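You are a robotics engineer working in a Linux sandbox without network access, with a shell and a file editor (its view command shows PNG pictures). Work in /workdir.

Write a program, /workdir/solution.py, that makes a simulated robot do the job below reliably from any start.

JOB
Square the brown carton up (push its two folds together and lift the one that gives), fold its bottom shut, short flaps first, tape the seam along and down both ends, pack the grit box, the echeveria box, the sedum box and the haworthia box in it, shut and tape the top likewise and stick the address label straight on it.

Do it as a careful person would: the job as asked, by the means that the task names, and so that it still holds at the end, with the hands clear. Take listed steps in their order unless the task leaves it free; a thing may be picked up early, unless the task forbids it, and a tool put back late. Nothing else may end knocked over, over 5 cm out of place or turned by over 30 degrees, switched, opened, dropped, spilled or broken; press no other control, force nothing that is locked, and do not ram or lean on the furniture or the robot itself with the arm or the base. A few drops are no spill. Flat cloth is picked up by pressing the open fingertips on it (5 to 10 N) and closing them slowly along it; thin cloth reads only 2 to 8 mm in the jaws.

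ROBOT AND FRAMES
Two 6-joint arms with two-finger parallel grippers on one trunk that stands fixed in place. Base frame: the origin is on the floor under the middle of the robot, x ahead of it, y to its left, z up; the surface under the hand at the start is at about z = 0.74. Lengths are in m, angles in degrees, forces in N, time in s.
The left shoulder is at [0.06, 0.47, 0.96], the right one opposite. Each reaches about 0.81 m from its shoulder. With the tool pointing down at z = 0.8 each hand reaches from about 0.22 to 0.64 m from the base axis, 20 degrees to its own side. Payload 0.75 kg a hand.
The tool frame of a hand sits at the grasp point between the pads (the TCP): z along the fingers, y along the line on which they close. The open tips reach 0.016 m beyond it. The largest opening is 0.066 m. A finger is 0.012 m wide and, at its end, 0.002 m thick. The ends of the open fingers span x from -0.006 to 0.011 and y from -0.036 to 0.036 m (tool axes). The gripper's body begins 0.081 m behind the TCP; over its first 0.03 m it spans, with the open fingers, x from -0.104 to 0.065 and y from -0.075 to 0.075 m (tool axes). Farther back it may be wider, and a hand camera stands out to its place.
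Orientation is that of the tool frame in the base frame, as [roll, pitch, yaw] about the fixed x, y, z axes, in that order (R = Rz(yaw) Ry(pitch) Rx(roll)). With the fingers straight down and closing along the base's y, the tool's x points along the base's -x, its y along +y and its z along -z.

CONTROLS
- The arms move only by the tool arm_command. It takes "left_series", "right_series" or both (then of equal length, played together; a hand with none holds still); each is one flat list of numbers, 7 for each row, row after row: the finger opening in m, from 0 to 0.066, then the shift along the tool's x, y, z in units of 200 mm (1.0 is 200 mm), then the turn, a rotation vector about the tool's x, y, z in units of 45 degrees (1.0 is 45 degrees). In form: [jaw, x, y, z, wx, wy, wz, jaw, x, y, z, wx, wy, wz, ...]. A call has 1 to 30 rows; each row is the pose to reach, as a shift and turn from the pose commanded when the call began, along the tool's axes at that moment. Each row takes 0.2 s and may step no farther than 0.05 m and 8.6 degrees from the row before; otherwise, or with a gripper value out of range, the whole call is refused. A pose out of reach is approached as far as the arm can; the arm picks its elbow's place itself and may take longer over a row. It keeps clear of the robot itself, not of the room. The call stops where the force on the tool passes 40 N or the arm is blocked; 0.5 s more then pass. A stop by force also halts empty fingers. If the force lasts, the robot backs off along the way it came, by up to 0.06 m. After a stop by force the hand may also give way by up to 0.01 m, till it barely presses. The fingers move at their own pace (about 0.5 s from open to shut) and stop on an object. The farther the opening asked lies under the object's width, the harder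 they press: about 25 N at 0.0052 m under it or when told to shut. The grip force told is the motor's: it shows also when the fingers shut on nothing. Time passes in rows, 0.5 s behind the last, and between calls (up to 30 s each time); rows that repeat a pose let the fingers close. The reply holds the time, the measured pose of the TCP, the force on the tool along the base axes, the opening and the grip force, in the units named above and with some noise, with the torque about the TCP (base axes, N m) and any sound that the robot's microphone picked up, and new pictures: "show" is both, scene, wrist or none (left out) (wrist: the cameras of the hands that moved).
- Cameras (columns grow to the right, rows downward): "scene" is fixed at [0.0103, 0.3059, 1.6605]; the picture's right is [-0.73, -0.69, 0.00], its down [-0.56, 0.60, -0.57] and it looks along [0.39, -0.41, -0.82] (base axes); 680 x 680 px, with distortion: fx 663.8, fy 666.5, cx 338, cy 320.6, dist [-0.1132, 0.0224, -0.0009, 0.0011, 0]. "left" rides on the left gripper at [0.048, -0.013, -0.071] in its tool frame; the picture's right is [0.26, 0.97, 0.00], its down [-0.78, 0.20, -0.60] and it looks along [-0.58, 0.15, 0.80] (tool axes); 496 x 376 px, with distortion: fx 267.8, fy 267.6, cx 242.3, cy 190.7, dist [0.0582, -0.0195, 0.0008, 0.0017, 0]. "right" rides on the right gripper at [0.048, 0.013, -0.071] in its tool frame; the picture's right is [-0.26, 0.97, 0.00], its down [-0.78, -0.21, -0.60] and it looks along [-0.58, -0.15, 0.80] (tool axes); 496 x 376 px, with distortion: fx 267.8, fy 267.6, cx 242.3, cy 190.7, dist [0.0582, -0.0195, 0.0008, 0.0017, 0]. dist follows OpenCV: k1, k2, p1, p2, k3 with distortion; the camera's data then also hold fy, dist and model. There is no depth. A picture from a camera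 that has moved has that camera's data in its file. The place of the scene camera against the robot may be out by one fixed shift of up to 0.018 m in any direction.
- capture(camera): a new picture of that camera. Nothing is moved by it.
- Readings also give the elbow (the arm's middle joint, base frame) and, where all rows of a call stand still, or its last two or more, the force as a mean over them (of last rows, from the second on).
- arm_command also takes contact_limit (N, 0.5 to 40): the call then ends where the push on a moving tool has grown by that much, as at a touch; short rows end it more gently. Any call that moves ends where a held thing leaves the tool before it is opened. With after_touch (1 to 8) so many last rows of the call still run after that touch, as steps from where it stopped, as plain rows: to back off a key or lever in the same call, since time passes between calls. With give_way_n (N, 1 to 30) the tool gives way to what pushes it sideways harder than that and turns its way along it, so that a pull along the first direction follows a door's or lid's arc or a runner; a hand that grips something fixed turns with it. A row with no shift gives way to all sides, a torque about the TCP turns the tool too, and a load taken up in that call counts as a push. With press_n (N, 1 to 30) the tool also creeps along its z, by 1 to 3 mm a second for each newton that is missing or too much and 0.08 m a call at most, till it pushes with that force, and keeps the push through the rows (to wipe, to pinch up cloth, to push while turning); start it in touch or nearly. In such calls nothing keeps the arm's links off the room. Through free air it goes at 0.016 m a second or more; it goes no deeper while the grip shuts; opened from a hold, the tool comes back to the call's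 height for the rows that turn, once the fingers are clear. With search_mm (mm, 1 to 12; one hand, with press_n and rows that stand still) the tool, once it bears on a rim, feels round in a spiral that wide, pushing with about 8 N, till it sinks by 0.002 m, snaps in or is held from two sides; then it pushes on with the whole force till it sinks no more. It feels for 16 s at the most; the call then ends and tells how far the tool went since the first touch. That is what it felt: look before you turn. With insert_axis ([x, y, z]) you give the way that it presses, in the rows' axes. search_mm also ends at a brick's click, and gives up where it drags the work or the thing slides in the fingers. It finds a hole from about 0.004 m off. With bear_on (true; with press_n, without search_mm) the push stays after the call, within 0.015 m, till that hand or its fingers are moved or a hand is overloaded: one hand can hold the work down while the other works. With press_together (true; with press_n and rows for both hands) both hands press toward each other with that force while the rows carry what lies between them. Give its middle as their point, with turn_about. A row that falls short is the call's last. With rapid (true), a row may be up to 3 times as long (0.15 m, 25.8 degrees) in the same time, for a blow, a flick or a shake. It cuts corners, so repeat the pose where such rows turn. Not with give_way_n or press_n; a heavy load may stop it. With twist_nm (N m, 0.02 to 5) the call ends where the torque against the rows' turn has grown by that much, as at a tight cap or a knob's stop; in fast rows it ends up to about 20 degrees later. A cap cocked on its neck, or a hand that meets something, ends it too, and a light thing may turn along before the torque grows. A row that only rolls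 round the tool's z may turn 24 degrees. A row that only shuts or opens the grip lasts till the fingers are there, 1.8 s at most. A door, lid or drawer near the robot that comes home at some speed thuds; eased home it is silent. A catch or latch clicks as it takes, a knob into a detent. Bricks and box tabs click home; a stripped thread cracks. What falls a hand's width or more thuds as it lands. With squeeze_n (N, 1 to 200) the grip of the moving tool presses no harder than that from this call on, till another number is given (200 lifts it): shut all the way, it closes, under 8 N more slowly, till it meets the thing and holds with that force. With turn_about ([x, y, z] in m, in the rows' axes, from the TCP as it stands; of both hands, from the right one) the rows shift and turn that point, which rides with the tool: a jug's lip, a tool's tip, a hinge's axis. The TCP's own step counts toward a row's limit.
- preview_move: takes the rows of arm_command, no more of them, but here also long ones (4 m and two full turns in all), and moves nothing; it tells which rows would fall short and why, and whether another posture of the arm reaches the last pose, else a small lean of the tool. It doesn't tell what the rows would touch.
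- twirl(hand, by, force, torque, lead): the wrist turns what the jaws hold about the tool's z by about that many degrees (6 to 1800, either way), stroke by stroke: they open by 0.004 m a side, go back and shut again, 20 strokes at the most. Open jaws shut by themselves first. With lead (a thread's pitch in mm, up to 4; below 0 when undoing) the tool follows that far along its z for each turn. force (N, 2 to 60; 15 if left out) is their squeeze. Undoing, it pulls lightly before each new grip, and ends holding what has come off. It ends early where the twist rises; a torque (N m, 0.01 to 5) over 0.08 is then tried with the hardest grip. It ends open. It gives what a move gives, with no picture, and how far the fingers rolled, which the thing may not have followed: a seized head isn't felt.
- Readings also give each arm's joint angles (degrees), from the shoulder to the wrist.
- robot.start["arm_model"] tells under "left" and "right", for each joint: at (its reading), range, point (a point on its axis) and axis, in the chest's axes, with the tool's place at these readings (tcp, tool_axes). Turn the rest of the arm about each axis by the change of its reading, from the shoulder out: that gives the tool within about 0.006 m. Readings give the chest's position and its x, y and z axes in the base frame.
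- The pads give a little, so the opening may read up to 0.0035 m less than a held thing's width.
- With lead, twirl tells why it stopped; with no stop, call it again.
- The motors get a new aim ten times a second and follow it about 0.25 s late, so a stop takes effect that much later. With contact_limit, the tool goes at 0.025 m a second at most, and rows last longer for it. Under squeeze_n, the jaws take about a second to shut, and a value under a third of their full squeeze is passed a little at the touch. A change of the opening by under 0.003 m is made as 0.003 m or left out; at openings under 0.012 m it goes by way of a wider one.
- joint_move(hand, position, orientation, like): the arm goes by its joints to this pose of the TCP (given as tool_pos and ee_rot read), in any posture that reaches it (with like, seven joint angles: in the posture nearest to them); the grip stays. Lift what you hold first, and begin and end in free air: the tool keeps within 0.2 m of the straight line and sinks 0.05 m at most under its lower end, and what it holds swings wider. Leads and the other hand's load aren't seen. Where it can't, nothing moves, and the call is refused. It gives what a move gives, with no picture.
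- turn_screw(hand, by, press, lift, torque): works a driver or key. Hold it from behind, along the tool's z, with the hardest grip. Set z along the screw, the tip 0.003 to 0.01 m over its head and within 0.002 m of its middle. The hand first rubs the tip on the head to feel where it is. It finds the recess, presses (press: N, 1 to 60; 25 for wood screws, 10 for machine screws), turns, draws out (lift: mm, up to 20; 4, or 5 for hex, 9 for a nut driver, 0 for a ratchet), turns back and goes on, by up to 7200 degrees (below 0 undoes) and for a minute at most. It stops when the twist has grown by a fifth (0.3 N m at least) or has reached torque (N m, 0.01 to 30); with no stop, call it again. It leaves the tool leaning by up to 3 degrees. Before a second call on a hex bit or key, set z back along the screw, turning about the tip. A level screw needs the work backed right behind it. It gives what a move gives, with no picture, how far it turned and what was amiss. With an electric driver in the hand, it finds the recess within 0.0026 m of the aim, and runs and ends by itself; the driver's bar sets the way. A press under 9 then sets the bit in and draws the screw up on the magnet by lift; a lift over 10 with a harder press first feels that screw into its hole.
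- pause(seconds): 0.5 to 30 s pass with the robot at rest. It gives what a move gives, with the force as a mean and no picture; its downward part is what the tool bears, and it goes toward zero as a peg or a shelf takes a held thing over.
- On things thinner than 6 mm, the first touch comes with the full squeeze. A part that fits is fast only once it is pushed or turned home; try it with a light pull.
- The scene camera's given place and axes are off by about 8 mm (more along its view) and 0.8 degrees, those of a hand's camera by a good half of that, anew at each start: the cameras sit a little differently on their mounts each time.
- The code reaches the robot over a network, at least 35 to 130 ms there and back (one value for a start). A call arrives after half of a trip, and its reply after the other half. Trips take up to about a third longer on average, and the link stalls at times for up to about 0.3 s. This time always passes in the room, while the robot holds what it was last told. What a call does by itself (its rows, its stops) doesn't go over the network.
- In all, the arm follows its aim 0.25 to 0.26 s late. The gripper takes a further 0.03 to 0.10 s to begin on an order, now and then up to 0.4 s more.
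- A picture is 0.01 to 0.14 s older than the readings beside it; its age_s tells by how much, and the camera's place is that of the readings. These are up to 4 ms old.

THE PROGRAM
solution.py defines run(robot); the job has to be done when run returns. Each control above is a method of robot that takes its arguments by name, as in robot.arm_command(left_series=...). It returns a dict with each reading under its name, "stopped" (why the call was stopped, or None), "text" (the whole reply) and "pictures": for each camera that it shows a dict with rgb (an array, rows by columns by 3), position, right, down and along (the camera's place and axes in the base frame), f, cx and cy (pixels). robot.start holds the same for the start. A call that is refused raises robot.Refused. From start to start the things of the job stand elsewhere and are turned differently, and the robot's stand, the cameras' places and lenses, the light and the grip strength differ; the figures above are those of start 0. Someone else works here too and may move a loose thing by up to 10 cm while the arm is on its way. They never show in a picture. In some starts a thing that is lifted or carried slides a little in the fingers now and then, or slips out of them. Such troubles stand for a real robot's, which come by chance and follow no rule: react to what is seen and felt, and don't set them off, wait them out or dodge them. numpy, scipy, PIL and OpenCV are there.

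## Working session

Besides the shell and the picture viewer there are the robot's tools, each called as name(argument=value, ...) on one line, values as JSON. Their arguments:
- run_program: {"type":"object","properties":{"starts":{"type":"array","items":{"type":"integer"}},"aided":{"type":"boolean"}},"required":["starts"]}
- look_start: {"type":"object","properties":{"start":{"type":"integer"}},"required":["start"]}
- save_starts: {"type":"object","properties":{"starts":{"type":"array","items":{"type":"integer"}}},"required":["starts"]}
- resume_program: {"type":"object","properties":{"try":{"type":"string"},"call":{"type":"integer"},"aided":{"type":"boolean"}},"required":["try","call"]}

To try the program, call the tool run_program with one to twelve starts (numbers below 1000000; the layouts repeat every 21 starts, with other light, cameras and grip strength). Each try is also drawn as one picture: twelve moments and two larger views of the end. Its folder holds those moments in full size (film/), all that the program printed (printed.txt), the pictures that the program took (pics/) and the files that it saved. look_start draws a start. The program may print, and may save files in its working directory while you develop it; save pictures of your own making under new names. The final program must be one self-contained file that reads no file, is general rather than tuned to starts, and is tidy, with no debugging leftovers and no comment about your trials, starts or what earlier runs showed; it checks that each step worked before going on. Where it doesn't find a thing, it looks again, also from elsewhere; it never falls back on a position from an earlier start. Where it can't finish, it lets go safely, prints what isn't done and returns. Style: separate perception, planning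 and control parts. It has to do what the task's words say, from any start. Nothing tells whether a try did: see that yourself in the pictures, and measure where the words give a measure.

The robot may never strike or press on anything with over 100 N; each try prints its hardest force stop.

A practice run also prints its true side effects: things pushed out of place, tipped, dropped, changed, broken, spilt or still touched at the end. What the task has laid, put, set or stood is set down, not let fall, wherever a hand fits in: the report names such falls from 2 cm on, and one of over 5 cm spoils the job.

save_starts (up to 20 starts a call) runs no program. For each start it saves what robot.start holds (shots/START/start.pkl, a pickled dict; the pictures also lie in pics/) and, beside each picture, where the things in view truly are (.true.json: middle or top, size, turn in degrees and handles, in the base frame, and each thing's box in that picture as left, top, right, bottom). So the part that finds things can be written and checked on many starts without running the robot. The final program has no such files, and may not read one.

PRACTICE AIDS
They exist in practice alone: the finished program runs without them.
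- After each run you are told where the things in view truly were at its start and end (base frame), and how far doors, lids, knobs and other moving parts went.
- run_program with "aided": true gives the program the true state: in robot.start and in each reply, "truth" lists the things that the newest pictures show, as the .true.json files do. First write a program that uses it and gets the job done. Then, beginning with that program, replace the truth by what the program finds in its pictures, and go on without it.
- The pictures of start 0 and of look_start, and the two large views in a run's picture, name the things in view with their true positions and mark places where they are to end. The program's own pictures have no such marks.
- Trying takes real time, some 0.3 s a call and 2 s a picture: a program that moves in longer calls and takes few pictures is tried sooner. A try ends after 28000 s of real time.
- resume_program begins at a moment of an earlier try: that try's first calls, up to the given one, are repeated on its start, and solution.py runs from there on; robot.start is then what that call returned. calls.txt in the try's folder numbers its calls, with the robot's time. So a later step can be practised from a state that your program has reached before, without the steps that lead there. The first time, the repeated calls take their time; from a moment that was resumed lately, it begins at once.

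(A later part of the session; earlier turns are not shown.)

View /workdir/tmp/m.png

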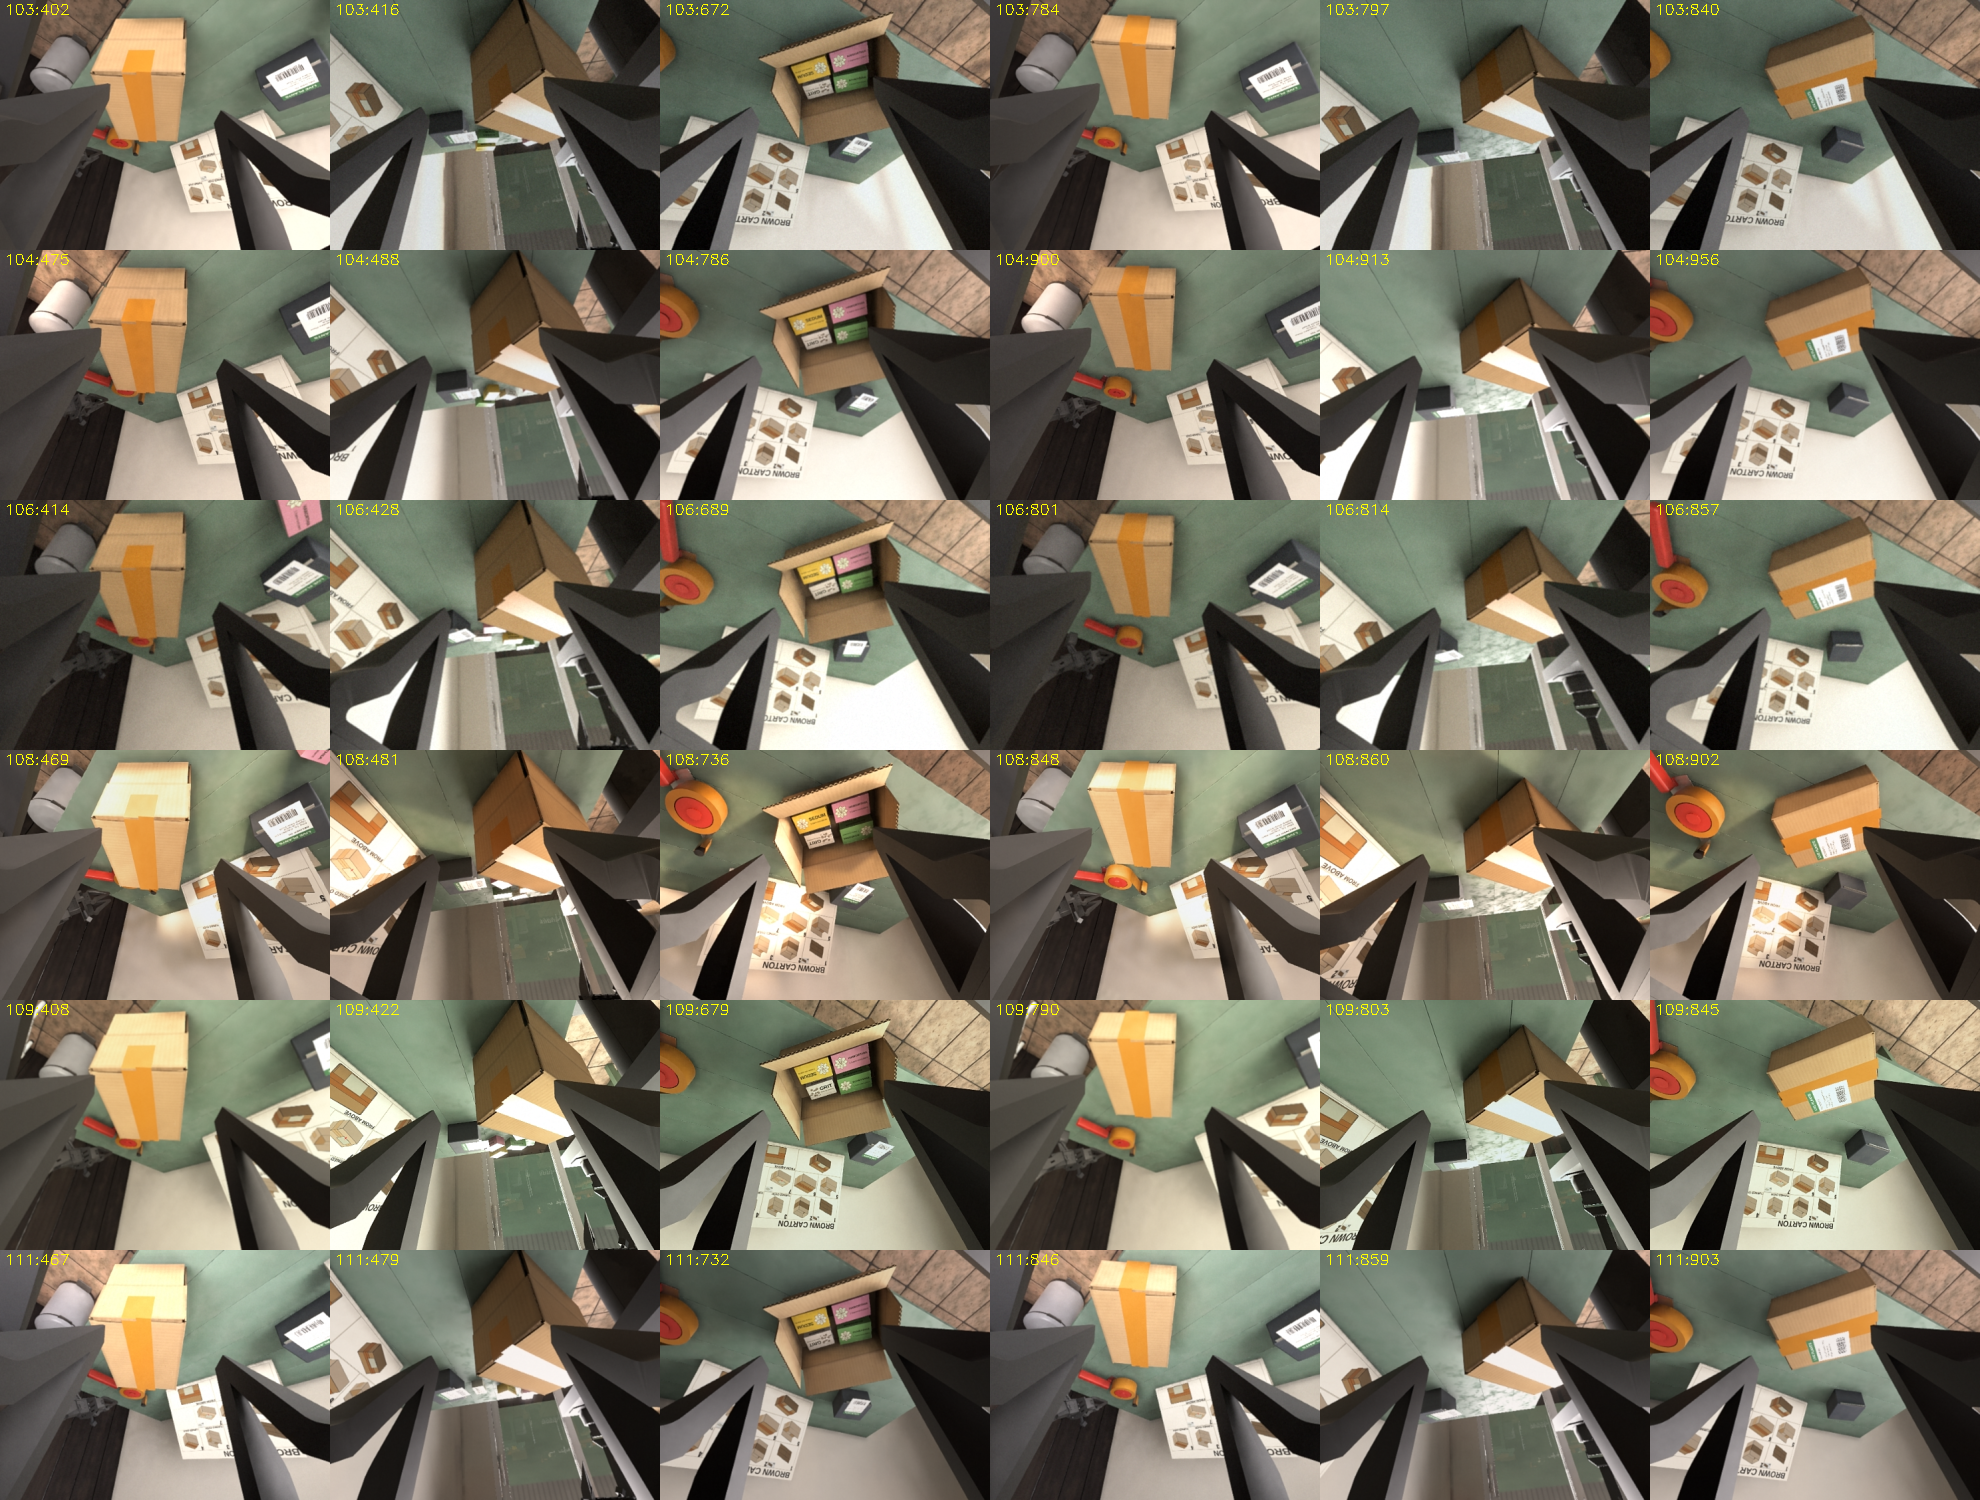

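View /workdir/runs/108_start104/film.png

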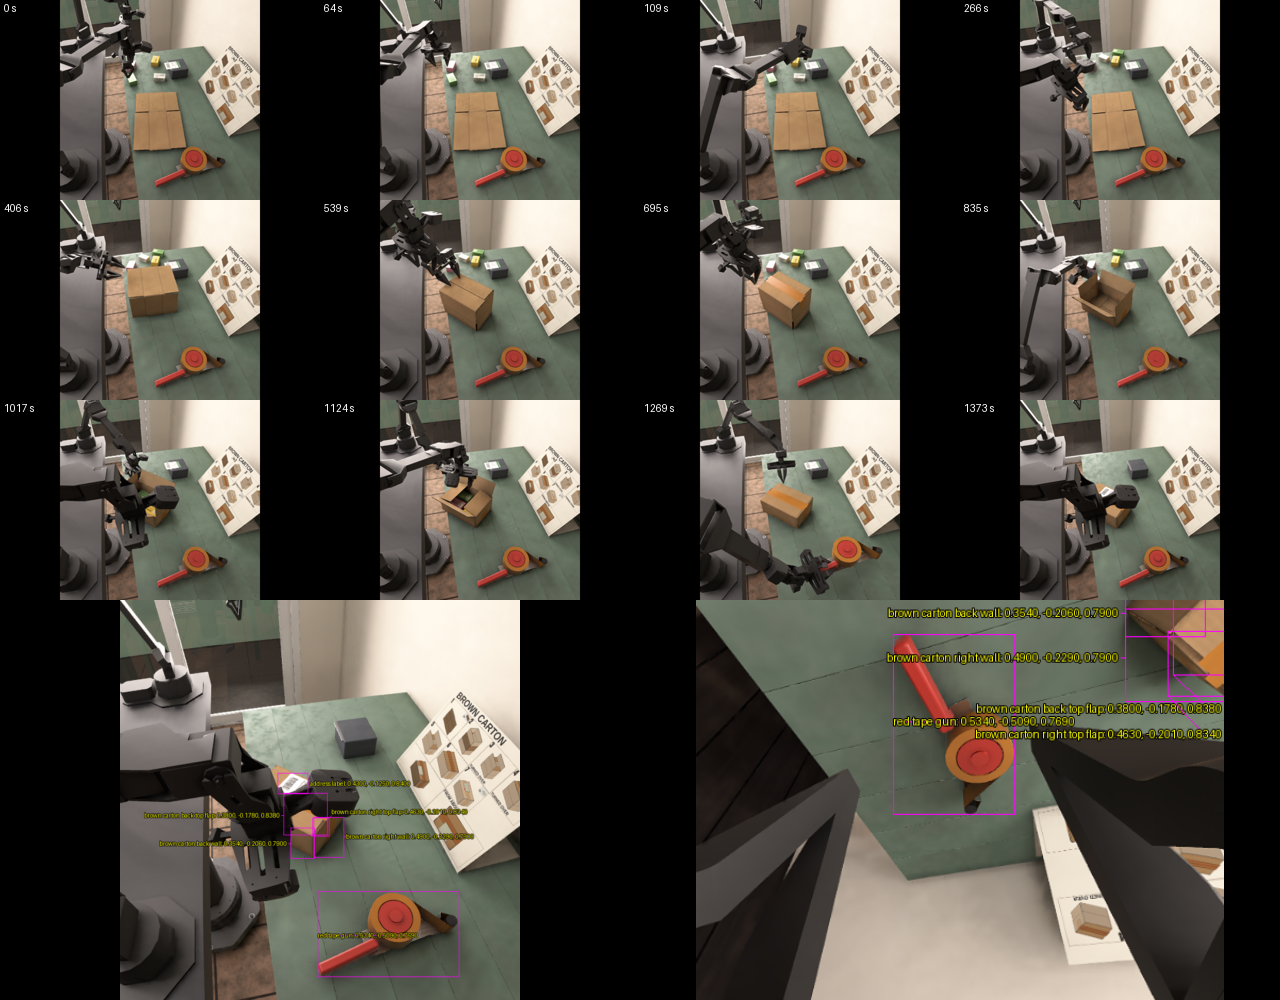

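```bash
cd /workdir; for s in 115 105 110 140 112 121 122 123; do echo "== $s"; cat runs/104_start$s/printed.txt; done; for s in 103 104 106 108 109 111; do echo "== $s"; cat runs/108_start$s/printed.txt; done; grep -n "open(\|pickle\|json\|^import\|^from" solution.py
```

```text
== 115
The job is done.
== 105
The job is done.
== 110
Could not shut and tape the top: a move was stopped: stopped in row 13 (right hand): the held thing left the tool; the commanded pose is now the measured one.
While backing out, the tape gun has left the hand.
The job is done.
== 140
The job is done.
== 112
The job is done.
== 121
The job is done.
== 122
The job is done.
== 123
The job is done.
== 103
The job is done.
== 104
Could not square the carton up: a move was stopped: stopped in row 6 (left hand): the held thing left the tool; the commanded pose is now the measured one.
The job is done.
== 106
The job is done.
== 108
The job is done.
== 109
The job is done.
== 111
The job is done.
6:import copy
7:import itertools
8:import math
9:from contextlib import suppress
10:from dataclasses import dataclass, field, replace
11:from functools import cached_property, lru_cache, partial
13:import cv2
14:import numpy as np
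15:from scipy.spatial.distance import cdist
16:from scipy.spatial.transform import Rotation
2636:    def reopen(self):
2659:            self.reopen()
```

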